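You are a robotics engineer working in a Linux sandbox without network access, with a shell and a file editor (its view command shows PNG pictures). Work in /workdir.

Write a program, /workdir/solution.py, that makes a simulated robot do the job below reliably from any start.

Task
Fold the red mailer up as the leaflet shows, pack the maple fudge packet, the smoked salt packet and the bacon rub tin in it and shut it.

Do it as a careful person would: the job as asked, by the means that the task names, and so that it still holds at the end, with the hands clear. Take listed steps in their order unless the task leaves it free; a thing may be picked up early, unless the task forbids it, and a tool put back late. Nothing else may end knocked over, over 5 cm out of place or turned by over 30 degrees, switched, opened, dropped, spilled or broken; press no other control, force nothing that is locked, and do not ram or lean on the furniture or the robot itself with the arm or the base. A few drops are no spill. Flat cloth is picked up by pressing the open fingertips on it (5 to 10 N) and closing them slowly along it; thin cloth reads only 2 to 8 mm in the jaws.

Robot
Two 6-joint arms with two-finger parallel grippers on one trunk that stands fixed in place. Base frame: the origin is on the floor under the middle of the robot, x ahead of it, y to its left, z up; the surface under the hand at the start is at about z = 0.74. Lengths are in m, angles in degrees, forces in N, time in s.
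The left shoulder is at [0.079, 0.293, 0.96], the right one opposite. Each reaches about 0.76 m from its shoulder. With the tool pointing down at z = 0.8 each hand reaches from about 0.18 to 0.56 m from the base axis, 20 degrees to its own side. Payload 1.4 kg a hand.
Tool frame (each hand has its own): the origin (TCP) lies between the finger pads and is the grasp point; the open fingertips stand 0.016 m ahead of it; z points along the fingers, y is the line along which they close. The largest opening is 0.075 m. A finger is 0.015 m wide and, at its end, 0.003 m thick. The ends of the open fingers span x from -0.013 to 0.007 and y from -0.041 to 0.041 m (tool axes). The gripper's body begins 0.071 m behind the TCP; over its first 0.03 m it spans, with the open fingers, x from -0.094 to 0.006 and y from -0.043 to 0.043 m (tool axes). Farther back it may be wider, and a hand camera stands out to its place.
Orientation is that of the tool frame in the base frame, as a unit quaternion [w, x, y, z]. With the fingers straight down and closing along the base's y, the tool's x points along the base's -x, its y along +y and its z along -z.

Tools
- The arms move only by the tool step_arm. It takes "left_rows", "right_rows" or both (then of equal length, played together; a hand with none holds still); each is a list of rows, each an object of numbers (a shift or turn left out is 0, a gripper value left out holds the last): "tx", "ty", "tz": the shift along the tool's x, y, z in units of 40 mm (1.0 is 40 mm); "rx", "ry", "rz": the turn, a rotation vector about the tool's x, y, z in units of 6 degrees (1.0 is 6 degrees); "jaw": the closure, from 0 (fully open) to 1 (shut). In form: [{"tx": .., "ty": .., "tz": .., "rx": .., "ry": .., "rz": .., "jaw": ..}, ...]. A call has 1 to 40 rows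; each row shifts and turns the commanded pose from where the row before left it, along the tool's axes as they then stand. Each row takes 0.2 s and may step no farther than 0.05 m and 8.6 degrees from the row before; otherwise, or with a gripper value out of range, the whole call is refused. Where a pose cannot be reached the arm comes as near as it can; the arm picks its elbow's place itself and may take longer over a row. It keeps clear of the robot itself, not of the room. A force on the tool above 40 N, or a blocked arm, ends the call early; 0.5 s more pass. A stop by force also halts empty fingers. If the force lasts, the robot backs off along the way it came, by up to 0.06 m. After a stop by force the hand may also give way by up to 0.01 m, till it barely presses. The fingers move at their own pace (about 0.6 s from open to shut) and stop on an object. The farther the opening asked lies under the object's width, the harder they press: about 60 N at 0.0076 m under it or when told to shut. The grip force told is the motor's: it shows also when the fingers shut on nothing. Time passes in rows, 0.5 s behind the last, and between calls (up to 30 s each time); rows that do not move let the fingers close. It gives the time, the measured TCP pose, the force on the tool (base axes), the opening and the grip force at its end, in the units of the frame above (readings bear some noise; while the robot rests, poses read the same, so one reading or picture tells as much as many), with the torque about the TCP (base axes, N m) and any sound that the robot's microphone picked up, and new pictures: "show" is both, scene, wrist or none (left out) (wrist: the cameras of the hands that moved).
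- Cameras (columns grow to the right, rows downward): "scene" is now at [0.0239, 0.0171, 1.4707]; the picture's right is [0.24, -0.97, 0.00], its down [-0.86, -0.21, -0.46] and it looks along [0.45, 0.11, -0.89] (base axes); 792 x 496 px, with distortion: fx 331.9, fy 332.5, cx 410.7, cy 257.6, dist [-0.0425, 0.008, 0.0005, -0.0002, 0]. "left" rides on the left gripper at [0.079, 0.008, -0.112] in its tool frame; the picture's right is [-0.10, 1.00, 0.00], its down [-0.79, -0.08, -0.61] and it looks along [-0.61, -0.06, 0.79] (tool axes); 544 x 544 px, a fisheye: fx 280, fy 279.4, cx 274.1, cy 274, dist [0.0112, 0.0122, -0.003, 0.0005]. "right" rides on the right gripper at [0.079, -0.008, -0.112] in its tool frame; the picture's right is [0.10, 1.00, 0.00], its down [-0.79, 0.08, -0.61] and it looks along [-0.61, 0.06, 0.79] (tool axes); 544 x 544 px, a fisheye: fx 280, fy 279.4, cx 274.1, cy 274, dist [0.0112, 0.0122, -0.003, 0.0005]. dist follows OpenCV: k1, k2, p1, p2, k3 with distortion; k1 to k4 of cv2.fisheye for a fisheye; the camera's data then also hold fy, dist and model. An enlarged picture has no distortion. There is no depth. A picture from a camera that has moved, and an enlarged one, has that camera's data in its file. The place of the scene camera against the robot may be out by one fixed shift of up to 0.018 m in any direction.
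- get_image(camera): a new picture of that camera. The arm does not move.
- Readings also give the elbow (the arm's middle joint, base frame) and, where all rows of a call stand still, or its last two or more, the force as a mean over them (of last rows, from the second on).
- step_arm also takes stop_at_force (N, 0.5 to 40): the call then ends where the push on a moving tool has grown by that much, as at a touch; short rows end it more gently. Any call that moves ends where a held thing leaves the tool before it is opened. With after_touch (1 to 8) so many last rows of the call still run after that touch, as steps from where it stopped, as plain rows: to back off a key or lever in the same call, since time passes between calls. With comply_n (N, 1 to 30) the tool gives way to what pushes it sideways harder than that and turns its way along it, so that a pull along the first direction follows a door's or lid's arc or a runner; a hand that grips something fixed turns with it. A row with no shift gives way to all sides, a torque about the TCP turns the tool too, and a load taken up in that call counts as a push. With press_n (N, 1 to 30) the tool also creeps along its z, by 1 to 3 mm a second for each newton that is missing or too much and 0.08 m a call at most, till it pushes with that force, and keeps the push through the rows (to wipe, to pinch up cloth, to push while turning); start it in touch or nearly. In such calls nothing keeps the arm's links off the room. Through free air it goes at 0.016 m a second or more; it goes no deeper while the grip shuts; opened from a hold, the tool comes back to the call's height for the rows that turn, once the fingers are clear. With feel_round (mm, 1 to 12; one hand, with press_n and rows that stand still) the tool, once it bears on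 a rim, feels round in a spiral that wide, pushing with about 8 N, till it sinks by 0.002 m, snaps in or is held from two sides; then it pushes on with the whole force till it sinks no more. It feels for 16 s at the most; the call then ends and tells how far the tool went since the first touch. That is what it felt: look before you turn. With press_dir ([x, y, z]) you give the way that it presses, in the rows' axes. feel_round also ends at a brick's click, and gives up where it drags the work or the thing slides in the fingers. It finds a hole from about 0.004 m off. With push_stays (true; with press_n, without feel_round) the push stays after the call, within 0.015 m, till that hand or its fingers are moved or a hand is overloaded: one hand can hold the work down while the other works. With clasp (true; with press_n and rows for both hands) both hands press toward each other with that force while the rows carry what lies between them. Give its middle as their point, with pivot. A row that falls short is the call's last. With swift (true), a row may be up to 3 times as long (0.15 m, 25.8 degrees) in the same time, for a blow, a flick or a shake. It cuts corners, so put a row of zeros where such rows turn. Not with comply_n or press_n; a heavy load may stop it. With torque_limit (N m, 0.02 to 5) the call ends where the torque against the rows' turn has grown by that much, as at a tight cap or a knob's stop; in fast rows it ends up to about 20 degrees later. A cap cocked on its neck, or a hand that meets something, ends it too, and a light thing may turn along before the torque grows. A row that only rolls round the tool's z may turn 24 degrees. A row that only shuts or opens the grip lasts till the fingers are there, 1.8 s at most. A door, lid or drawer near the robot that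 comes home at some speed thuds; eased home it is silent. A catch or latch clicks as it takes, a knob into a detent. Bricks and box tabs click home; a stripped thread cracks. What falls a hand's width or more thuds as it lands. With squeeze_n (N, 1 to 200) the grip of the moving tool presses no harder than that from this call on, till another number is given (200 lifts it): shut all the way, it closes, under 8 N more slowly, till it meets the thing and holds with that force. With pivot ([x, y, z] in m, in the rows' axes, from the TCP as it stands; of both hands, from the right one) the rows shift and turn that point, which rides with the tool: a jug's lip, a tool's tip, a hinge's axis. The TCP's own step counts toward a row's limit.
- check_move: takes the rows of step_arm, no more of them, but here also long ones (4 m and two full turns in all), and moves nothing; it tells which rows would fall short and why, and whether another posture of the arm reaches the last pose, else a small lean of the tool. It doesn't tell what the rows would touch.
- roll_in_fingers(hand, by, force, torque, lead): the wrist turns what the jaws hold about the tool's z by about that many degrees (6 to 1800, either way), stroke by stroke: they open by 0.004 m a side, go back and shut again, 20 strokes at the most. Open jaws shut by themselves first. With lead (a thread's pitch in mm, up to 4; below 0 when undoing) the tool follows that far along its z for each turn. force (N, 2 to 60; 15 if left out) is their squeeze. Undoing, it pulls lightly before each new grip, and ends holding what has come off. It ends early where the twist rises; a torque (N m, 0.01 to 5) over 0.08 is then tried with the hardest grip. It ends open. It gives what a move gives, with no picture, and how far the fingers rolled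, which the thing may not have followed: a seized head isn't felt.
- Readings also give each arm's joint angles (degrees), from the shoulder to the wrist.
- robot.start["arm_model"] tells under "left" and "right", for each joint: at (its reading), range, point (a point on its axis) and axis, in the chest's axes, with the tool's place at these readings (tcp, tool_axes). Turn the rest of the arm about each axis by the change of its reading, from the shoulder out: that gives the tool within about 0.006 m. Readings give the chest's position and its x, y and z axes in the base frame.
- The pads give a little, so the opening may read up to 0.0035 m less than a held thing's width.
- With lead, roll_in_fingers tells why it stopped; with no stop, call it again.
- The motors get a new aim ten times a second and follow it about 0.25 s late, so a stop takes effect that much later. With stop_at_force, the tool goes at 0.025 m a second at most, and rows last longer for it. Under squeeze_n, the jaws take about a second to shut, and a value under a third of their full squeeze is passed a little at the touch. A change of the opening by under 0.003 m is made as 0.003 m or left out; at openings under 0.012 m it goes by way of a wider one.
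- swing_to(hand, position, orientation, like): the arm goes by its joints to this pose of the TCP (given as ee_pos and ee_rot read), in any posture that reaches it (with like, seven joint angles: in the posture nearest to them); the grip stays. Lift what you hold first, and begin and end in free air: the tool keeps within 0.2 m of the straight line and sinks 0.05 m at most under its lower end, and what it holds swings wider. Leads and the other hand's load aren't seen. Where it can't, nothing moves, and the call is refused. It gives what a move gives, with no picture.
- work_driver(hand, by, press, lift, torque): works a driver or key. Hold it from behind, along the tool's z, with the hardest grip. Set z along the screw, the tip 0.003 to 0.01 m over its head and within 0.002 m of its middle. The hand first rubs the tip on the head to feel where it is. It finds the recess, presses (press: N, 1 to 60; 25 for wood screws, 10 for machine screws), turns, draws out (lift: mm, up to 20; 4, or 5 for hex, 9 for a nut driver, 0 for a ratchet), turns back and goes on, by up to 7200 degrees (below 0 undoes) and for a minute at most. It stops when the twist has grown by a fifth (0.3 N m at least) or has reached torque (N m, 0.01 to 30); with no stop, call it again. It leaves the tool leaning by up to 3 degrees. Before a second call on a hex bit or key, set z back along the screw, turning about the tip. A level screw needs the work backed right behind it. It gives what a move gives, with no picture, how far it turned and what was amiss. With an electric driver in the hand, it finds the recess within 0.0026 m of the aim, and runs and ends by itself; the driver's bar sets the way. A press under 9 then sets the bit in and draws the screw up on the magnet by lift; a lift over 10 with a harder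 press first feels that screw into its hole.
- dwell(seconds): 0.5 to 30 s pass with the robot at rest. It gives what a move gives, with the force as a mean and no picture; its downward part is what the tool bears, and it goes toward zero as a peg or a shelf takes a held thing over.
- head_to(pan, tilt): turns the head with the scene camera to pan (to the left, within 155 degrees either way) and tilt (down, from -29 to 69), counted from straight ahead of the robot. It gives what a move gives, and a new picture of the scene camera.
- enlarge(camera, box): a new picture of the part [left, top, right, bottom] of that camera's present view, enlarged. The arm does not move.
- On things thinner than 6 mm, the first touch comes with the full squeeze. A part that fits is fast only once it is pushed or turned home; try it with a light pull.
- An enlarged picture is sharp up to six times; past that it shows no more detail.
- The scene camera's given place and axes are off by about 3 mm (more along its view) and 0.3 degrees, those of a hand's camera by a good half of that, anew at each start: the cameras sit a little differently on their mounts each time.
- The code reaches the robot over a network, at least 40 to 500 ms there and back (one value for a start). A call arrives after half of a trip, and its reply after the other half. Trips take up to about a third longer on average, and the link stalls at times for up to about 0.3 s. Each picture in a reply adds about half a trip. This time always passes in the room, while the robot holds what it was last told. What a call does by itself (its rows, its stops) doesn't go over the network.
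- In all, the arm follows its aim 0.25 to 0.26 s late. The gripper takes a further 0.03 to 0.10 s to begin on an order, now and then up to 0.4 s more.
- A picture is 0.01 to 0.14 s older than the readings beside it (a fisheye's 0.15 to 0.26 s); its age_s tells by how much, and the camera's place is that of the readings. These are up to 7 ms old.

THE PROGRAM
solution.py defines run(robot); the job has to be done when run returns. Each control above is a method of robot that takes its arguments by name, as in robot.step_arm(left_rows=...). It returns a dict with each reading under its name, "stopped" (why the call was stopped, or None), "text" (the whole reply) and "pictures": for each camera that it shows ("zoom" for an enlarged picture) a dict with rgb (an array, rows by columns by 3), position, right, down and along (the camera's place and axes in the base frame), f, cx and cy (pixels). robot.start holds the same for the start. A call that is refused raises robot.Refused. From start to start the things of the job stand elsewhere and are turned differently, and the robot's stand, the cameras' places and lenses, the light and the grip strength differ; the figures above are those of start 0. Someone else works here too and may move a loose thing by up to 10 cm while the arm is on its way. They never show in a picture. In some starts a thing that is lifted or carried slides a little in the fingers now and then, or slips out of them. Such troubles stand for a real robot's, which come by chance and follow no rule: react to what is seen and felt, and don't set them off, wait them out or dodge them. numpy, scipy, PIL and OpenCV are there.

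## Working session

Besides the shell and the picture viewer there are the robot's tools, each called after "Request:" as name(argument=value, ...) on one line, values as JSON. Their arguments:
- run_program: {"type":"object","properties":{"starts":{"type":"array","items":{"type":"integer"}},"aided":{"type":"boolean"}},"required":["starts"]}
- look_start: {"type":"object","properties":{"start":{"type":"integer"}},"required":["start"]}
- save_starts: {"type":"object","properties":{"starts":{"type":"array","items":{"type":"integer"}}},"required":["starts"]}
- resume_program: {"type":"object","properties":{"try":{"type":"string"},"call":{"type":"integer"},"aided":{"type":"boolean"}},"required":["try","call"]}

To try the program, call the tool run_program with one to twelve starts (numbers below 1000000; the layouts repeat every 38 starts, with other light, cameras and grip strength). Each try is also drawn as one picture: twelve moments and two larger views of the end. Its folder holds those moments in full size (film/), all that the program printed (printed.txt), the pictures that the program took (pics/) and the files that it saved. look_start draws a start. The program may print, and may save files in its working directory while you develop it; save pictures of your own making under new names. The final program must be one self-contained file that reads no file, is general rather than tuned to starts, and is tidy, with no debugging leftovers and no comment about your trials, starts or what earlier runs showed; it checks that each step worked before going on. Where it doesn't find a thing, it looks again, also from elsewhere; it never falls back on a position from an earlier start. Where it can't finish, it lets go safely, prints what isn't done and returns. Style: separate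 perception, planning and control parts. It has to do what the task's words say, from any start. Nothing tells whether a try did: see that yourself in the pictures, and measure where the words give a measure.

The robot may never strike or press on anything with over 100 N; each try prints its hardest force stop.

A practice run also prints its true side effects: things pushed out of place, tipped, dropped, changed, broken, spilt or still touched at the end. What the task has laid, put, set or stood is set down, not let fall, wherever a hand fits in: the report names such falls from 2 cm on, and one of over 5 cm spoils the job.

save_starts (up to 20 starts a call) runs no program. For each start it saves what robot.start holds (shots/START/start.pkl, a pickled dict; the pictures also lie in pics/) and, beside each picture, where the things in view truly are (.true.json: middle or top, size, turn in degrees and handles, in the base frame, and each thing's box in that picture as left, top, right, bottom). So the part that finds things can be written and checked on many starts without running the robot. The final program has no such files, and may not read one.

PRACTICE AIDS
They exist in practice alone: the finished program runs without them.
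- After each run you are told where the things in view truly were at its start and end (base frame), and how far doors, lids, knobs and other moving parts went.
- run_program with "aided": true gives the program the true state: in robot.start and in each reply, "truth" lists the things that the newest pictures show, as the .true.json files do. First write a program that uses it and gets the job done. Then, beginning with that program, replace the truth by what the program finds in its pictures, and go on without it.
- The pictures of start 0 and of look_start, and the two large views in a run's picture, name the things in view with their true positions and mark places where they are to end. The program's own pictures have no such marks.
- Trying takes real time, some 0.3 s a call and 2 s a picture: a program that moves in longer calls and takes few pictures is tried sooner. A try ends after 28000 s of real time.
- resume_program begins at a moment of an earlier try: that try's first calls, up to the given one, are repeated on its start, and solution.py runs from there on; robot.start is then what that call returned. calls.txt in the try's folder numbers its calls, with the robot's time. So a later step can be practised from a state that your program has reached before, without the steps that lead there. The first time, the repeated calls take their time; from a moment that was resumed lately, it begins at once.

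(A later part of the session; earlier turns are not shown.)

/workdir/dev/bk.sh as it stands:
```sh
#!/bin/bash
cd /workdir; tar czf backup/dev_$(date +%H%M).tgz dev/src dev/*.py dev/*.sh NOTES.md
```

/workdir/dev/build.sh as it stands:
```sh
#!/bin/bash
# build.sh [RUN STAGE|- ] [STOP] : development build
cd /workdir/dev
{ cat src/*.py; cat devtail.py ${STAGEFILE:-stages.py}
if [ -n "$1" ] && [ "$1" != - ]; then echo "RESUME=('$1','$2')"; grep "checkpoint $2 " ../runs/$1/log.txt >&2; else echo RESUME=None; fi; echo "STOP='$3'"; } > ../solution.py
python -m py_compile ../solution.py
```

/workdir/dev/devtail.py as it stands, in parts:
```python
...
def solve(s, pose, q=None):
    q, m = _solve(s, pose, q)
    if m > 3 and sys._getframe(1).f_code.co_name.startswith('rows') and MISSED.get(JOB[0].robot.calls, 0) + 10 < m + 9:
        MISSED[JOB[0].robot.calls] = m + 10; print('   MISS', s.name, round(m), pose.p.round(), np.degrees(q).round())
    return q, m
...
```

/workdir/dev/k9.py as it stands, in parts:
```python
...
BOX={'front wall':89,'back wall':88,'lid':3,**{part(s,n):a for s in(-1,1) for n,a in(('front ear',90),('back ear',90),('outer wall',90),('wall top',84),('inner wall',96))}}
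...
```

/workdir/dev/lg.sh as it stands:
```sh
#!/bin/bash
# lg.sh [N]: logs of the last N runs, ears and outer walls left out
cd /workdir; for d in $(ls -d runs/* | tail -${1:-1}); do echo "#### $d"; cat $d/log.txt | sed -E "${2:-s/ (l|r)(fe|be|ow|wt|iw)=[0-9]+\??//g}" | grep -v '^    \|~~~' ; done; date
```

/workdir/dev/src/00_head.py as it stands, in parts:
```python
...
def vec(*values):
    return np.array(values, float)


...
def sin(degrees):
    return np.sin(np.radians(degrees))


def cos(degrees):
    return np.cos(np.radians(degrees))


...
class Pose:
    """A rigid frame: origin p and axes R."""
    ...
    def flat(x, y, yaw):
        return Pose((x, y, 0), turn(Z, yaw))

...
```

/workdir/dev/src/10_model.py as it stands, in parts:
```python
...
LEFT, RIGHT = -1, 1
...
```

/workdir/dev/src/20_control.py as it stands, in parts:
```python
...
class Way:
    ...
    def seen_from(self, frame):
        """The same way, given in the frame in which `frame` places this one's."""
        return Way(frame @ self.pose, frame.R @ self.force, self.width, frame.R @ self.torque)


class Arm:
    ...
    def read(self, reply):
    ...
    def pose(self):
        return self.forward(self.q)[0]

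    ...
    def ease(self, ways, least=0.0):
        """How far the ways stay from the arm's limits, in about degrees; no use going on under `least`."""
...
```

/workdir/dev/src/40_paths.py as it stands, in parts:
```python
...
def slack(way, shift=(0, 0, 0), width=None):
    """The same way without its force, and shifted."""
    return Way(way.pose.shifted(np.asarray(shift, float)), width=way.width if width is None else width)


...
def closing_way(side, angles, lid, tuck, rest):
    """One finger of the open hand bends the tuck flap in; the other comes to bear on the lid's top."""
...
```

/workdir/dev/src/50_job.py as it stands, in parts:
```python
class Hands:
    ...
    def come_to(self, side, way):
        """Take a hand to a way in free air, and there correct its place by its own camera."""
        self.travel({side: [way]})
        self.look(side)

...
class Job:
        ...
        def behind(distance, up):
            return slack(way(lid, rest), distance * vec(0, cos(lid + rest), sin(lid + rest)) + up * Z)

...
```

```bash
cd /workdir/dev; cat > k11.py <<'E'
__name__='x';exec(open('/workdir/dev/k9.py').read())
A={**BOX,'left lid wing':98,'right lid wing':98}
for xc in (370,390,410):
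  for up in (0,15,35):
    s=f'{xc} up{up}: '
    for side in (RIGHT,):
      w=closing_way(side,A,3,38,38); w=slack(w,15*vec(0,cos(41),sin(41))+up*Z).seen_from(Pose.flat(xc,0,-90))
      q,m=ARMS['right'].solve(w.pose); s+=f'{w.pose.p} {np.degrees(q)} {m:.1f} ease {ARMS["right"].ease([w],-99):.0f}'
    print(s)
  print([round(ARMS['right'].ease([closing_way(RIGHT,A,l,t,38).seen_from(Pose.flat(xc,0,-90))],-99)) for l,t in ((3,38),(12,52),(22,75),(35,96),(48,116),(58,118),(67,114))])
print(np.degrees(ARMS['right'].chain.limits))
E
OMP_NUM_THREADS=1 python k11.py; cat ../runs/048_start17/log.txt | tail -20
```

```text
370 up0: [440.   -0.5 217.8] [ 34.2  36.2  59.4  65.5  68.8 -51.5] 0.0 ease 19
370 up15: [440.   -0.5 232.8] [ 34.2  37.   54.6  69.5  68.8 -51.5] 0.0 ease 16
370 up35: [440.   -0.5 252.8] [ 34.2  38.9  46.7  75.5  68.8 -51.5] 0.0 ease 11
[22, 28, 30, 30, 30, 30, 29]
390 up0: [460.   -0.5 217.8] [ 32.8  41.8  49.9  69.9  68.4 -52.9] 0.0 ease 14
390 up15: [460.   -0.5 232.8] [ 32.8  43.3  43.9  74.5  68.4 -52.9] 0.0 ease 11
390 up35: [460.   -0.5 252.8] [ 32.8  47.   32.4  82.2  68.4 -52.9] 0.0 ease 4
[18, 25, 30, 30, 30, 30, 30]
410 up0: [480.   -0.5 217.8] [ 31.6  49.3  36.6  76.2  68.  -54.2] 0.0 ease 7
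410 up15: [480.   -0.5 232.8] [ 31.6  53.3  25.4  83.4  68.  -54.2] 0.0 ease 2
410 up35: [480.   -0.5 252.8] [ 31.6  60.8   6.1  86.   68.  -54.1] 6.1 ease -154
[13, 21, 28, 30, 30, 30, 30]
[[-148.  173.]
 [ -88.  118.]
 [   2.  175.]
 [ -88.   88.]
 [   2.  178.]
 [-118.  118.]]
    ~^^^
  File "solution.py", line 1627, in s_close
    def s_close(J): cheat(J); J.hold_down(LEFT); J.shut_lid(RIGHT)
                                                 ~~~~~~~~~~^^^^^^^
  File "solution.py", line 1495, in shut_lid
    hands.come_to(side, behind(15, 35))
    ~~~~~~~~~~~~~^^^^^^^^^^^^^^^^^^^^^^
  File "solution.py", line 1158, in come_to
    self.travel({side: [way]})
    ~~~~~~~~~~~^^^^^^^^^^^^^^^
  File "solution.py", line 1142, in travel
    self.body.travel(self._in_world(paths))
    ~~~~~~~~~~~~~~~~^^^^^^^^^^^^^^^^^^^^^^^
  File "solution.py", line 474, in travel
    self._play({hand: self.arms[hand].rows_by_joints(ways, step, swing) for hand, ways in paths.items()}, rest)
    ~~~~~~~~~~^^^^^^^^^^^^^^^^^^^^^^^^^^^^^^^^^^^^^^^^^^^^^^^^^^^^^^^^^^^^^^^^^^^^^^^^^^^^^^^^^^^^^^^^^^^^^^^^^
  File "solution.py", line 495, in _play
    raise Blocked(f"the {hand} hand fell short")
<run_path>.Blocked: the right hand fell short
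[344 634s] end: fw=89 bw=90 tf=37 lfe=90 lbe=90? low=90 lwt=88 liw=92 llw=98 rfe=90? rbe=90? row=90? rwt=81 riw=98? rlw=101 | true [389, 9, 741] -92.0 0 est [397.  12.] -90.8  lerr[-4. -9. -6.]
```

```bash
cd /workdir/dev; python - <<'E'
p='src/50_job.py';s=open(p).read()
s=s.replace("hands.come_to(side, behind(15, 35))","hands.come_to(side, slack(behind(15, 12), side * 110 * X))")
open(p,'w').write(s)
E
./build.sh 046_start17 s_tuck
```

```text
=== checkpoint s_tuck call 336
```

Request:
resume_program(try="046_start17", call=336, aided=true)

```text
start 17: the program ran to its end; ended at 687 s after 48 calls; force stops 0; side effects: none; picture: runs/049_start17/film.png
truly, at the start (base frame, m): red mailer middle [0.456, 0.002, 0.741], turned -93.0 degrees; maple fudge packet middle [0.568, 0.217, 0.749], turned 133.0 degrees; red mailer inside top [0.46, 0.002, 0.743], turned -93.0 degrees; smoked salt packet middle [0.448, 0.338, 0.749], turned -59.0 degrees; bacon rub tin middle [0.681, -0.278, 0.749], turned 152.0 degrees; red mailer right front ear middle [0.364, -0.114, 0.741], turned to -0.0 degrees (shut 90.0, open 0.0); red mailer left front ear middle [0.375, 0.126, 0.741], turned to -0.0 degrees (shut 90.0, open 0.0); red mailer left inner wall middle [0.465, 0.201, 0.741], turned to 0.0 degrees (shut 90.0, open 0.0); red mailer left wall top middle [0.464, 0.167, 0.741], turned to 0.0 degrees (shut 90.0, open 0.0); red mailer front wall middle [0.369, 0.006, 0.741], turned to 0.0 degrees (shut 90.0, open 0.0); red mailer right outer wall middle [0.45, -0.128, 0.741], turned to -0.0 degrees (shut 90.0, open 0.0); red mailer right wall top middle [0.449, -0.163, 0.741], turned to 0.0 degrees (shut 90.0, open 0.0); red mailer left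 outer wall middle [0.462, 0.132, 0.741], turned to -0.0 degrees (shut 90.0, open 0.0); red mailer right inner wall middle [0.447, -0.197, 0.741], turned to 0.0 degrees (shut 90.0, open 0.0); red mailer right back ear middle [0.537, -0.122, 0.741], turned to 0.0 degrees (shut 90.0, open 0.0); red mailer left back ear middle [0.548, 0.118, 0.741], turned to 0.0 degrees (shut 90.0, open 0.0)
truly, at the end (base frame, m): red mailer middle [0.39, 0.009, 0.741], turned -92.0 degrees; maple fudge packet middle [0.572, 0.213, 0.749], turned 129.0 degrees; red mailer inside top [0.394, 0.009, 0.743], turned -92.0 degrees; smoked salt packet middle [0.448, 0.338, 0.749], turned -59.0 degrees; bacon rub tin middle [0.681, -0.278, 0.749], turned 152.0 degrees; copper coil middle [0.379, 0.619, 0.757], turned -90.0 degrees; coil rest middle [0.379, 0.619, 0.747], turned -90.0 degrees; large drip ring middle [0.379, -0.624, 0.746], turned -90.0 degrees; red mailer left wall top middle [0.393, 0.104, 0.804], turned to 91.0 degrees (shut 90.0, open 0.0); red mailer left front ear middle [0.361, 0.105, 0.772], turned to 90.0 degrees (shut 90.0, open 0.0); red mailer left outer wall middle [0.393, 0.108, 0.773], turned to 89.6 degrees (shut 90.0, open 0.0); red mailer left inner wall middle [0.393, 0.1, 0.773], turned to 88.3 degrees (shut 90.0, open 0.0); red mailer left lid wing middle [0.394, 0.093, 0.779], turned to 97.7 degrees (shut 90.0, open 0.0); red mailer right wall top middle [0.386, -0.086, 0.805], turned to 81.0 degrees (shut 90.0, open 0.0); red mailer right front ear middle [0.355, -0.085, 0.772], turned to 89.5 degrees (shut 90.0, open 0.0); red mailer right outer wall middle [0.386, -0.089, 0.773], turned to 89.6 degrees (shut 90.0, open 0.0)
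truly, parts that move: red mailer right front ear turns from 90 (shut) to 0 (open) degrees: -0 at the start, -0 to 89.5 on the way, 89.5 at the end; red mailer left front ear turns from 90 (shut) to 0 (open) degrees: -0 at the start, -0 to 90.1 on the way, 90 at the end; red mailer left inner wall turns from 90 (shut) to 0 (open) degrees: 0 at the start, 0 to 97 on the way, 88.3 at the end; red mailer left wall top turns from 90 (shut) to 0 (open) degrees: 0 at the start, 0 to 92.2 on the way, 91 at the end; red mailer front wall turns from 90 (shut) to 0 (open) degrees: 0 at the start, 0 to 89.4 on the way, 89.4 at the end; red mailer right outer wall turns from 90 (shut) to 0 (open) degrees: -0 at the start, -0 to 89.6 on the way, 89.6 at the end; red mailer right wall top turns from 90 (shut) to 0 (open) degrees: 0 at the start, 0 to 81 on the way, 81 at the end; red mailer left outer wall turns from 90 (shut) to 0 (open) degrees: -0 at the start, -0 to 90.4 on the way, 89.6 at the end
```

```bash
cd /workdir; dev/lg.sh
```

```text
#### runs/049_start17
[341 630s] held: fw=89 bw=90 tf=37 llw=98 rlw=101 | true [389, 9, 741] -92.0 0 est [397.  12.] -90.9  lerr[ -4. -11.  -6.] rerr[3. 2. 3.]
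[345 634s] est 1 37: fw=89 bw=90 tf=37 llw=98 rlw=101 | true [389, 9, 741] -92.0 0 est [398.  13.] -90.4  lerr[-4. -9. -5.] rerr[-2. -3. -2.]
[349 640s] closing (12, 50.841419325869005) [ 0.  -0.9 -2.9]: fw=89 bw=91 l=13 tf=50 llw=98 rlw=101 | true [389, 9, 741] -92.0 0 est [398.  13.] -90.4  lerr[-4. -9. -5.] rerr[ 1. -2. -6.]
[352 643s] closing (22, 75) [ 0.   2.3 -6.5]: fw=89 bw=91 l=23 tf=79 llw=98 rlw=101 | true [389, 9, 741] -92.0 0 est [398.  13.] -90.4  lerr[-4. -9. -5.] rerr[ 1.  4. -5.]
[355 646s] closing (35, 96) [ 0.   3.6 -5.6]: fw=89 bw=91 l=41 tf=94 llw=98 rlw=101 | true [389, 9, 741] -92.0 0 est [398.  13.] -90.4  lerr[-4. -9. -5.] rerr[ 1. -0. -5.]
[358 649s] closing (48, 116) [ 0.   4.  -5.1]: fw=89 bw=90 l=58 tf=107 llw=98 rlw=101 | true [389, 9, 741] -92.0 0 est [398.  13.] -90.4  lerr[-3. -9. -5.] rerr[ 0. -6. -7.]
[361 651s] closing (58, 118) [ 0.   4.6 -4.2]: fw=89 bw=90 l=67 tf=109 llw=98 rlw=101 | true [389, 9, 741] -92.0 0 est [398.  13.] -90.4  lerr[-3. -9. -5.] rerr[-0. -4. -5.]
[364 653s] closing (67, 114) [ 0.   4.9 -3.1]: fw=89 bw=90 l=77 tf=108 llw=98 rlw=101 | true [390, 9, 741] -92.0 0 est [398.  13.] -90.4  lerr[-3. -9. -5.] rerr[-1. -1. -7.]
[367 655s] released: fw=89 bw=91? l=76 tf=100 llw=98 rlw=101 | true [390, 9, 741] -92.0 0 est [398.  13.] -90.4  lerr[-3. -9. -5.] rerr[  7.  -3. -11.]
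[370 658s] down: fw=89 bw=91? l=91 tf=88 llw=98 rlw=101 | true [390, 9, 741] -92.0 0 est [398.  13.] -90.4  lerr[-3. -9. -5.] rerr[ 9. -4. -5.]
[373 659s] pressed: fw=89 bw=91? l=91 tf=88 llw=98 rlw=101 | true [390, 9, 741] -92.0 0 est [398.  13.] -90.4  lerr[-3. -9. -5.] rerr[10. -4. -6.]
[377 670s] off: fw=89 bw=91 l=92 tf=88 llw=98 rlw=101 | true [390, 9, 741] -92.0 0 est [398.  13.] -90.4  lerr[-3. -9. -6.] rerr[-2. -0. -5.]
[382 687s] shut?: fw=89? bw=91? l=92? tf=88? llw=98 rlw=101? | true [390, 9, 741] -92.0 0 est [398.  13.] -90.4  lerr[-2.  1.  1.]
=== checkpoint s_close call 382
[384 687s] end: fw=89? bw=91? l=92? tf=88? llw=98 rlw=101? | true [390, 9, 741] -92.0 0 est [398.  13.] -90.4  lerr[-2.  1.  1.]
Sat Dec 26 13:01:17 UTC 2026
```

View /workdir/runs/049_start17/film.png

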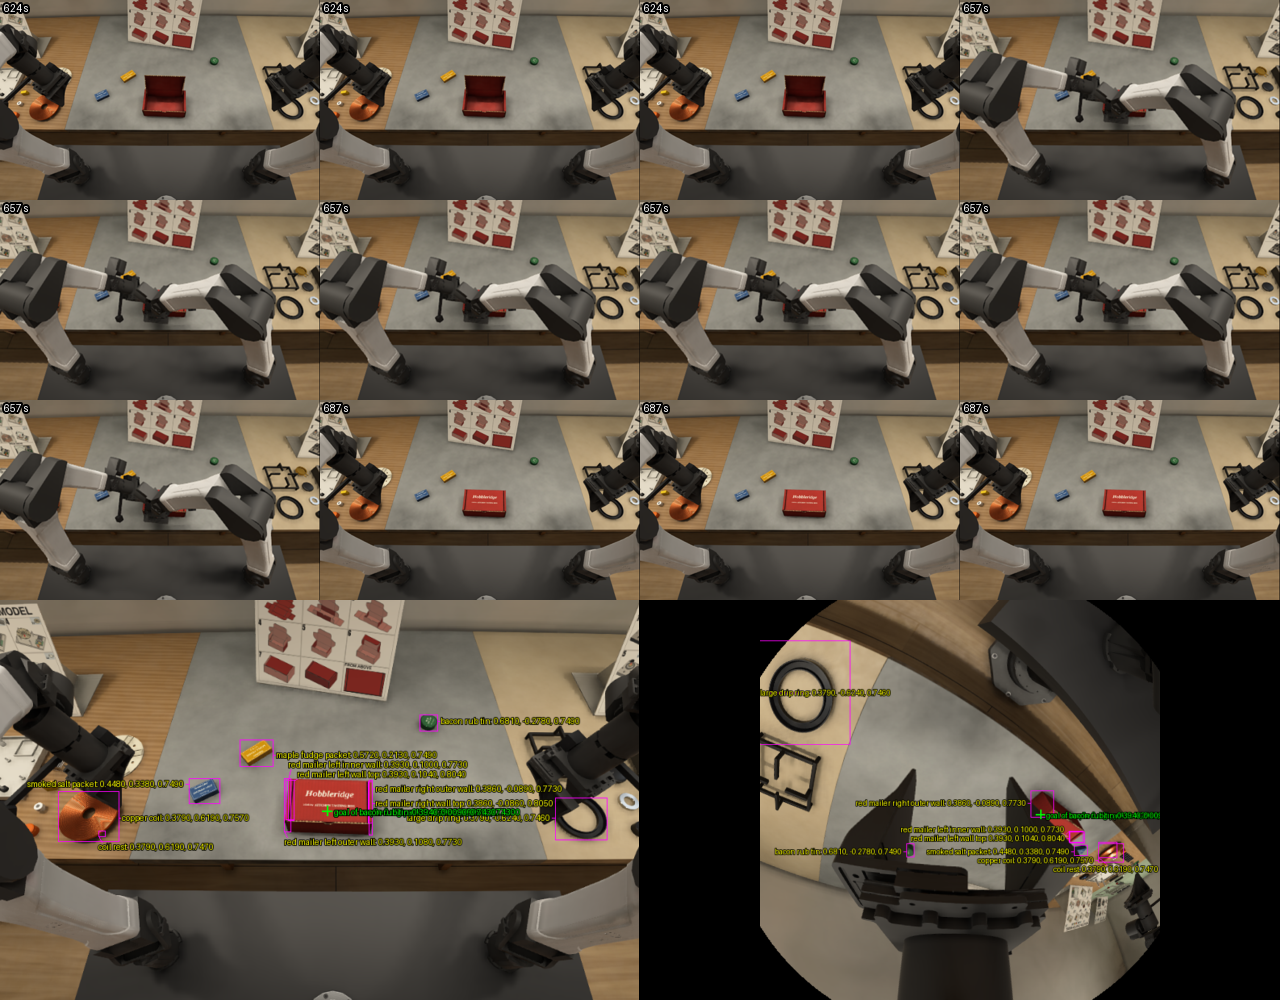

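```bash
cd /workdir; ls runs/049_start17 runs/049_start17/pics | head -80; cat dev/sheet.py; python dev/sheet.py 049_start17 '*zoom*' 4 0.4
```

```text
runs/049_start17:
c_s_close.pkl
calls.txt
film
film.png
log.txt
p338.pkl
p340.pkl
p341.pkl
p343.pkl
p344.pkl
p345.pkl
p348.pkl
p349.pkl
p351.pkl
p352.pkl
p354.pkl
p355.pkl
p357.pkl
p358.pkl
p360.pkl
p361.pkl
p363.pkl
p364.pkl
p366.pkl
p367.pkl
p369.pkl
p370.pkl
p372.pkl
p373.pkl
p376.pkl
p377.pkl
p381.pkl
p382.pkl
p383.pkl
p384.pkl
pics
printed.txt
solution.py

runs/049_start17/pics:
396_zoom.json
396_zoom.png
398_left.json
398_left.png
400_zoom.json
400_zoom.png
401_zoom.json
401_zoom.png
403_right.json
403_right.png
404_zoom.json
404_zoom.png
405_zoom.json
405_zoom.png
408_zoom.json
408_zoom.png
409_zoom.json
409_zoom.png
411_zoom.json
411_zoom.png
412_zoom.json
412_zoom.png
414_zoom.json
414_zoom.png
415_zoom.json
415_zoom.png
417_zoom.json
417_zoom.png
418_zoom.json
418_zoom.png
420_zoom.json
420_zoom.png
421_zoom.json
421_zoom.png
423_zoom.json
423_zoom.png
424_zoom.json
424_zoom.png
426_zoom.json
import cv2,numpy as np,glob,sys
# usage: sheet.py run pattern [cols] [scale] [first] [last]
d=sorted(glob.glob(f'runs/{sys.argv[1]}*'))[-1]; fs=sorted(glob.glob(d+'/pics/*'+sys.argv[2]+'*.png'))
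cols=int(sys.argv[3]) if len(sys.argv)>3 else 4; sc=float(sys.argv[4]) if len(sys.argv)>4 else .5
if len(sys.argv)>5: fs=fs[int(sys.argv[5]):int(sys.argv[6]) if len(sys.argv)>6 else None]
ims=[]
for f in fs:
    im=cv2.resize(cv2.imread(f),None,fx=sc,fy=sc,interpolation=cv2.INTER_AREA); cv2.putText(im,f.split('/')[-1][:-4],(3,14),0,.5,(0,255,255),1); ims.append(im)
H=max(i.shape[0] for i in ims);Wd=max(i.shape[1] for i in ims); rows=-(-len(ims)//cols)
o=np.zeros((rows*H,cols*Wd,3),np.uint8)
for k,i in enumerate(ims): o[k//cols*H:k//cols*H+i.shape[0],k%cols*Wd:k%cols*Wd+i.shape[1]]=i
cv2.imwrite('view/a.png',o); print(d,len(fs))
runs/049_start17 29
```

View /workdir/view/a.png

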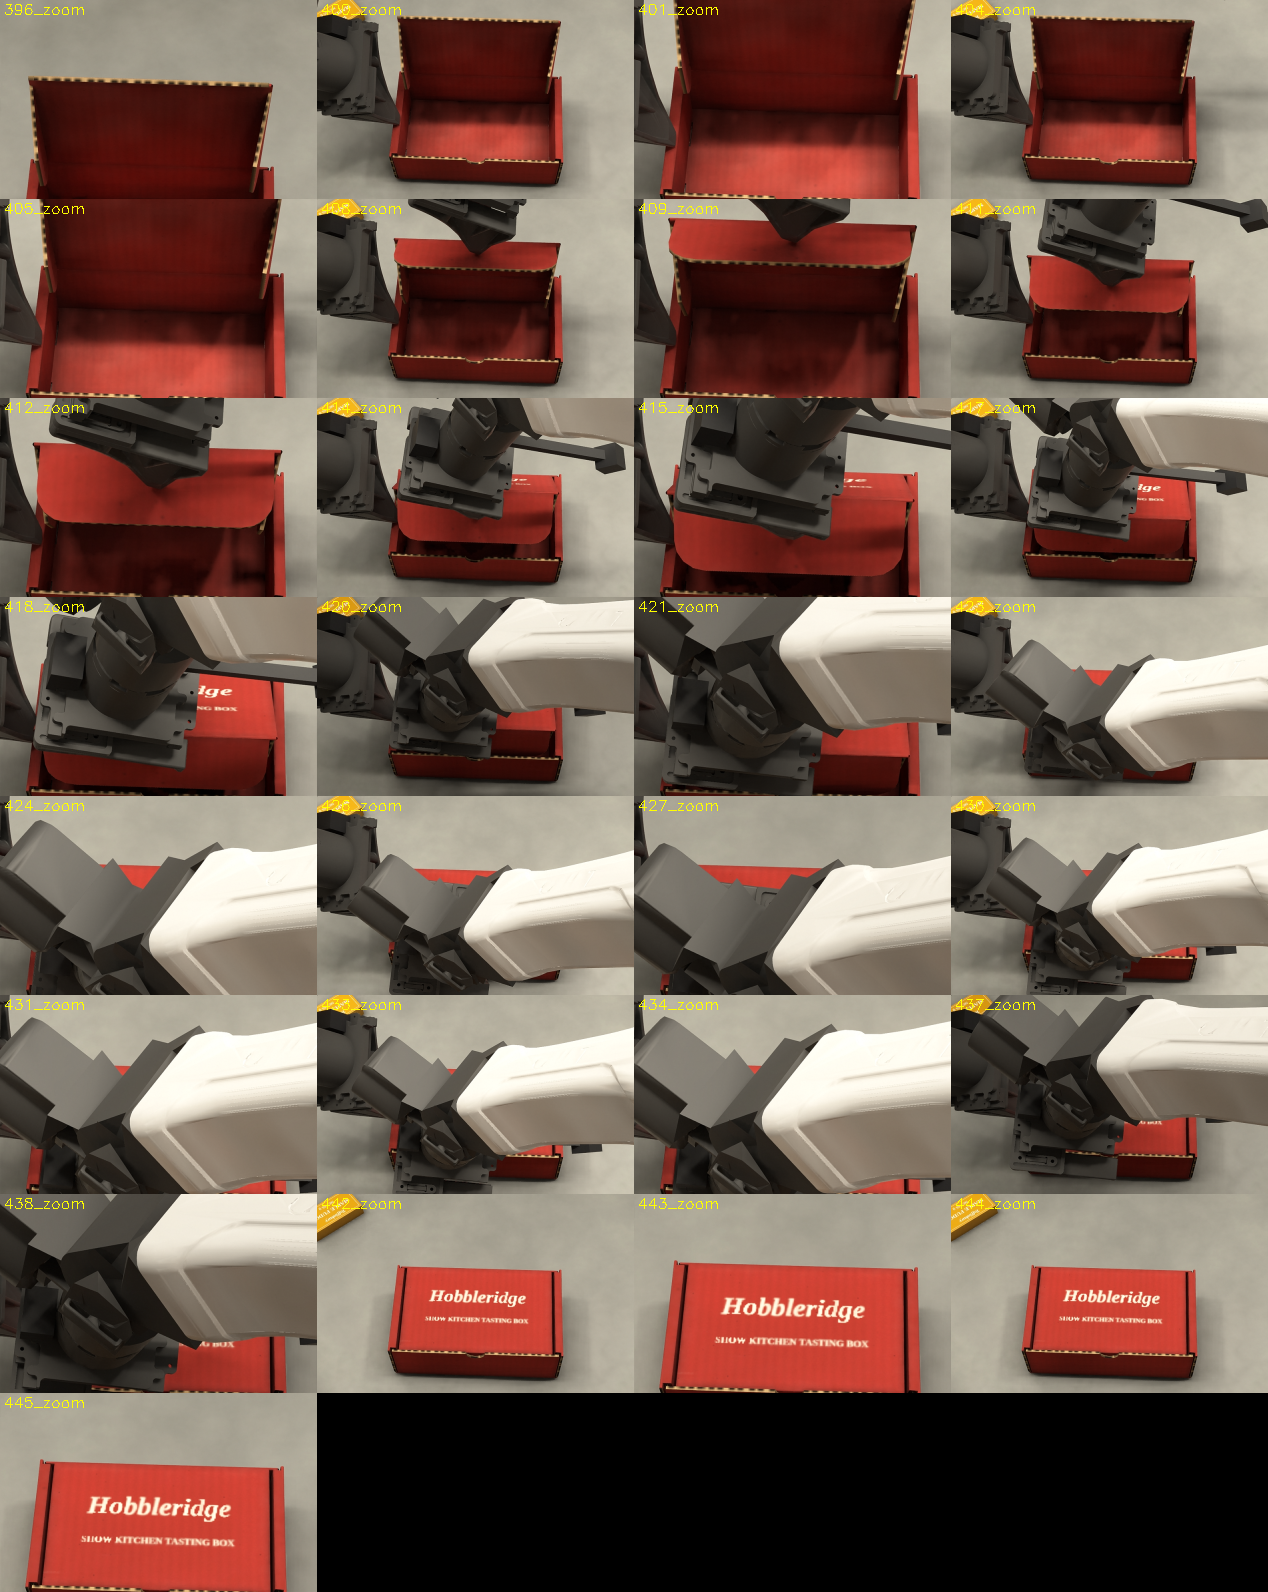

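```bash
cd /workdir; dev/bk.sh; cat dev/t2.py; cat dev/top.py; OMP_NUM_THREADS=1 python dev/t2.py; cat dev/geom.py
```

```text
exec(open('/workdir/dev/base.py').read())
for n in range(38):
    t=truth_of(n); m=t['red mailer']; P=Pose.flat(m['centre'][0]*1000,m['centre'][1]*1000,m['yaw'])
    it=[(k.split()[1],np.array(t[k]['centre'][:2])*1000) if k in t else (k.split()[1],None) for k in ('maple fudge packet','smoked salt packet','bacon rub tin')]
    print(n,P.p[:2].round().astype(int),'dyaw',int(wrap(m['yaw']+90)),'edge',P(vec(0,-119,0))[:2].round().astype(int),' '.join(f'{a}{b.round().astype(int) if b is not None else None}' for a,b in it))
exec(open('/workdir/dev/base.py').read())
import sys
ims=[]
for n in range(int(sys.argv[1]),int(sys.argv[2])):
    s=pickle.load(open(f'shots/{n}/start.pkl','rb'));p=Picture('scene',s['pictures']['scene'])
    xs=np.arange(950,100,-3.6);ys=np.arange(680,-680,-3.6)
    P=np.stack(np.broadcast_arrays(xs[:,None],ys[None,:],0*xs[:,None]),-1).astype(float)
    im=p.sample(s['pictures']['scene']['rgb'],p.project(P))[...,::-1].copy()
    for x in (250,700): r=int((950-x)/3.6);im[r,::3]=(0,255,255)
    for y in (-400,0,400): c=int((680-y)/3.6);im[::4,c]=(0,255,255)
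    cv2.putText(im,str(n),(2,14),0,.5,(255,255,0),2);ims.append(im)
save(ims,4)
0 [306 -50] dyaw 10 edge [189 -71] fudge[357 304] salt[566 141] rub[ 506 -276]
1 [360  38] dyaw 15 edge [245   7] fudge[561 239] salt[300 344] rub[ 504 -290]
2 [ 304 -140] dyaw 80 edge [ 283 -257] fudge[493 182] salt[289 262] rub[ 309 -410]
3 [260 -47] dyaw -11 edge [143 -24] fudge[466 190] salt[365 312] rub[ 388 -278]
4 [460 188] dyaw -67 edge [414 298] fudge[468 418] salt[312 341] rub[336 -19]
5 [462 -94] dyaw 50 edge [ 386 -185] fudge[545 315] salt[419 337] rub[ 369 -470]
6 [499  28] dyaw -52 edge [426 122] fudge[579 291] salt[295 283] rub[ 480 -374]
7 [418  57] dyaw -65 edge [368 165] fudge[381 289] salt[568 286] rub[ 342 -228]
8 [445 -13] dyaw 30 edge [342 -73] fudge[403 376] salt[505 308] rub[ 464 -343]
9 [462  16] dyaw -15 edge [347  47] fudge[426 316] salt[605 333] rub[ 471 -324]
10 [429  50] dyaw -58 edge [366 151] fudge[338 253] salt[411 378] rub[ 225 -164]
11 [364  38] dyaw -62 edge [308 143] fudge[644  78] salt[545 285] rub[ 229 -168]
12 [ 437 -101] dyaw -6 edge [319 -89] fudge[440 291] salt[522 195] rub[ 529 -405]
13 [443  12] dyaw 82 edge [ 426 -106] fudge[216 249] salt[234 370] rub[ 471 -278]
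14 [508  35] dyaw 56 edge [441 -64] fudge[469 472] salt[550 351] rub[ 510 -265]
15 [317  -2] dyaw -21 edge [206  41] fudge[486 214] salt[411 319] rub[ 314 -300]
16 [334 -32] dyaw -26 edge [227  20] fudge[530 225] salt[351 261] rub[ 522 -379]
17 [456   2] dyaw -3 edge [337   8] fudge[568 217] salt[448 338] rub[ 681 -278]
18 [379 -74] dyaw 41 edge [ 289 -152] fudge[342 262] salt[440 361] rub[ 433 -345]
19 [332  19] dyaw 15 edge [217 -12] fudge[489 308] salt[237 378] rub[ 297 -361]
20 [ 453 -147] dyaw -5 edge [ 334 -137] fudge[394 273] salt[532 248] rub[ 684 -410]
21 [301 177] dyaw -32 edge [200 240] fudge[222 350] salt[313 433] rub[ 334 -225]
22 [437  35] dyaw -13 edge [321  62] fudge[291 266] salt[390 316] rub[ 286 -276]
23 [473 150] dyaw -163 edge [587 185] fudge[324 314] salt[539 372] rub[ 477 -145]
24 [359 -70] dyaw -15 edge [244 -39] fudge[315 212] salt[547 280] rub[ 451 -329]
25 [452 -50] dyaw -5 edge [333 -40] fudge[732 203] salt[537 264] rub[ 619 -305]
26 [317 -31] dyaw -16 edge [203   2] fudge[515 182] salt[341 303] rub[ 546 -244]
27 [427 -18] dyaw -36 edge [331  52] fudge[353 253] salt[368 363] rub[ 424 -246]
28 [381 172] dyaw -12 edge [265 197] fudge[426 437] salt[227 345] rub[ 320 -311]
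29 [392 -39] dyaw -8 edge [274 -22] fudge[499 243] salt[251 134] rub[ 313 -333]
30 [340  10] dyaw -75 edge [309 125] fudge[410 182] salt[310 228] rub[ 281 -386]
31 [506 -77] dyaw 112 edge [ 551 -187] fudge[524 459] salt[365 344] rub[ 553 -264]
32 [349 -97] dyaw 8 edge [ 231 -114] fudge[483  86] salt[604 186] rub[ 370 -419]
33 [290  30] dyaw 62 edge [234 -75] fudge[298 349] salt[442 374] rub[ 234 -137]
34 [429 -13] dyaw 14 edge [314 -42] fudge[623 214] salt[537 332] rub[ 362 -271]
35 [ 419 -194] dyaw 89 edge [ 417 -313] fudge[411 318] salt[363 155] rub[ 334 -456]
36 [348   5] dyaw -21 edge [237  48] fudge[404 346] salt[508 180] rub[ 641 -259]
37 [403 134] dyaw -24 edge [294 182] fudge[622 246] salt[339 459] rub[ 376 -125]
# offline clearance tool; exec'd after the source parts
from scipy.spatial import cKDTree, ConvexHull
def hull_pts(V,ds=5):
    V=np.array(V,float);h=ConvexHull(V);o=[]
    for a,b,c in V[h.simplices]:
        n=int(max(norm(b-a),norm(c-a),norm(c-b))/ds)+1
        i,j=np.mgrid[0:n+1,0:n+1];m=i+j<=n;o.append(a+np.outer(i[m]/n,b-a)+np.outer(j[m]/n,c-a))
    P=np.vstack(o);return P[np.unique((P/ (ds*.7)).round().astype(int),axis=0,return_index=True)[1]]
def boxv(x,y,z): return [(a,b,c) for a in x for b in y for c in z]
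_lv=[(0,-5.5,3),(-27,-28,7),(-60,-56,19),(-84,-92,25)]
_FV=[[(x,y,z) for z,x0,t in _lv[i:i+2] for x in (x0,6.5) for y in (0,t)] for i in range(3)]
_F=np.vstack([hull_pts(v,3 if i==0 else 5) for i,v in enumerate(_FV)])
_cyl=[(-44+30*cos(a),30*sin(a),z) for a in range(0,360,30) for z in (-116,-216)]
_BV=[boxv((-94,6),(-43,43),(-116,-87)),_cyl,boxv((-14,76),(-10,10),(-143,-133)),boxv((74,104),(-16,16),(-155,-124))]
_B=np.vstack([hull_pts(v,7) for v in _BV])
def hand_cloud(T,w):
    return T(np.vstack([(_F+[0,w/2,0])*[1,s,1] for s in(1,-1)])),T(_B)
def sph(c,r,n=150):
    i=np.arange(n)+.5;p=np.arccos(1-2*i/n);t=np.pi*(1+5**.5)*i;return c+r*np.c_[np.cos(t)*np.sin(p),np.sin(t)*np.sin(p),np.cos(p)]
def arm_cloud(ch,q):
    T,P,A=ch.links(q);o=[]
    for a,b,r in ((P[4],P[4]+30*A[4]*np.sign((P[4]-P[5])@A[4]),36),(P[1],P[2],40),(P[2],P[3],36),(P[3],P[4],36),(P[4],P[5],34)):
        for s in np.linspace(0,1,int(norm(b-a)/20)+2): o.append(sph(a+(b-a)*s,r,60))
    return np.vstack(o)
def panel_dist(P,name,M):
    L=M.inverse()(P);O=PANELS[name].outline[:,:2];a=O;b=np.roll(O,-1,0);d=b-a
    t=np.clip(((L[:,None,:2]-a)*d).sum(2)/(d*d).sum(1),0,1);e=np.linalg.norm(L[:,None,:2]-a-t[...,None]*d,axis=2).min(1)
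    ins=(((a[:,1]>L[:,None,1])!=(b[:,1]>L[:,None,1]))&(L[:,None,0]<a[:,0]+(L[:,None,1]-a[:,1])*d[:,0]/(d[:,1]+1e-9))).sum(1)%2==1
    return np.hypot(e*~ins,L[:,2]-1.3)-1.3
def short(n): return ''.join(w[0] for w in n.split()) if ' ' in n else n
def clear(arms,qs,ws,box,angles,tipfree=22):
    """returns dict of clearances"""
    o={};cl={};al={};M=fold(angles)
    for h,q in qs.items():
        ch=arms[h].chain;T=ch.forward(q)[0];F,B=hand_cloud(T,ws[h]);A=arm_cloud(ch,q);cl[h]=np.vstack([F,B,A]);al[h]=A
        far=np.vstack([F[T.inverse()(F)[:,2]<-tipfree],B,A]);o[h[0]+':table']=far[:,2].min()
        near=far[(far[:,2]<260)&(np.abs(far[:,:2]-box.p[:2]).max(1)<330)]
        for n in PANELS:
            Mn=box@M[n];c=Mn(PANELS[n].outline);m=((near>c.min(0)-25)&(near<c.max(0)+25)).all(1)
            if m.any(): o[h[0]+':'+short(n)]=panel_dist(near[m],n,Mn).min()
        o[h[0]+':lim']=np.degrees(np.minimum(q-ch.limits[:,0],ch.limits[:,1]-q)).min()
    if len(cl)==2:
        d=lambda a,b:cKDTree(a).query(b,distance_upper_bound=150)[0].min()
        o['hands']=d(cl['left'],cl['right']); o['arms']=d(al['left'],al['right'])-55
    return o
def draw(arms,qs,ws,box,angles,title='',views=((-25,35),(90,5)),size=330,scale=.62):
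    M=fold(angles);ims=[]
    for az,el in views:
        f=vec(cos(el)*cos(az),cos(el)*sin(az),-sin(el));r=unit(cross(f,Z));d=cross(f,r);c=box.p+[0,0,110]
        pr=lambda P:np.c_[(P-c)@r*scale+size/2,(P-c)@d*scale+size/2];items=[]
        for n,p in PANELS.items():
            P=(box@M[n])(p.outline);k=.55+.45*abs((box@M[n]).R[:,2]@unit(vec(-.4,.3,.8)));items.append(((P@f).mean()+(300 if P[:,2].max()<4 else 0),pr(P),(50*k,50*k,230*k)))
        for h,q in qs.items():
            ch=arms[h].chain;T,Pj,_=ch.links(q);col=(150,90,40) if h=='left' else (40,130,60)
            for V in [(np.array(v)+[0,ws[h]/2,0])*[1,s,1] for v in _FV for s in(1,-1)]+_BV:
                P=T(V);items.append(((P@f).mean(),cv2.convexHull(pr(P).astype('f4'))[:,0],col))
            for i in(2,3,4):
                P=np.vstack([sph(Pj[i],35,40),sph(Pj[i+1],35,40)]);items.append(((P@f).mean(),cv2.convexHull(pr(P).astype('f4'))[:,0],tuple(x+70 for x in col)))
        im=np.full((size,size,3),235,np.uint8)
        for _,u,col in sorted(items,key=lambda t:-t[0]):
            u=u.round().astype(np.int32);cv2.fillPoly(im,[u],col);cv2.polylines(im,[u],True,(0,0,0))
        ims.append(im)
    im=np.hstack(ims);cv2.putText(im,title,(3,14),0,.5,(0,0,0));return im
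```

```bash
cd /workdir; OMP_NUM_THREADS=1 python dev/top.py 0 20; cp view/a.png view/b.png; OMP_NUM_THREADS=1 python dev/top.py 20 38
```

```text
(no output)
```

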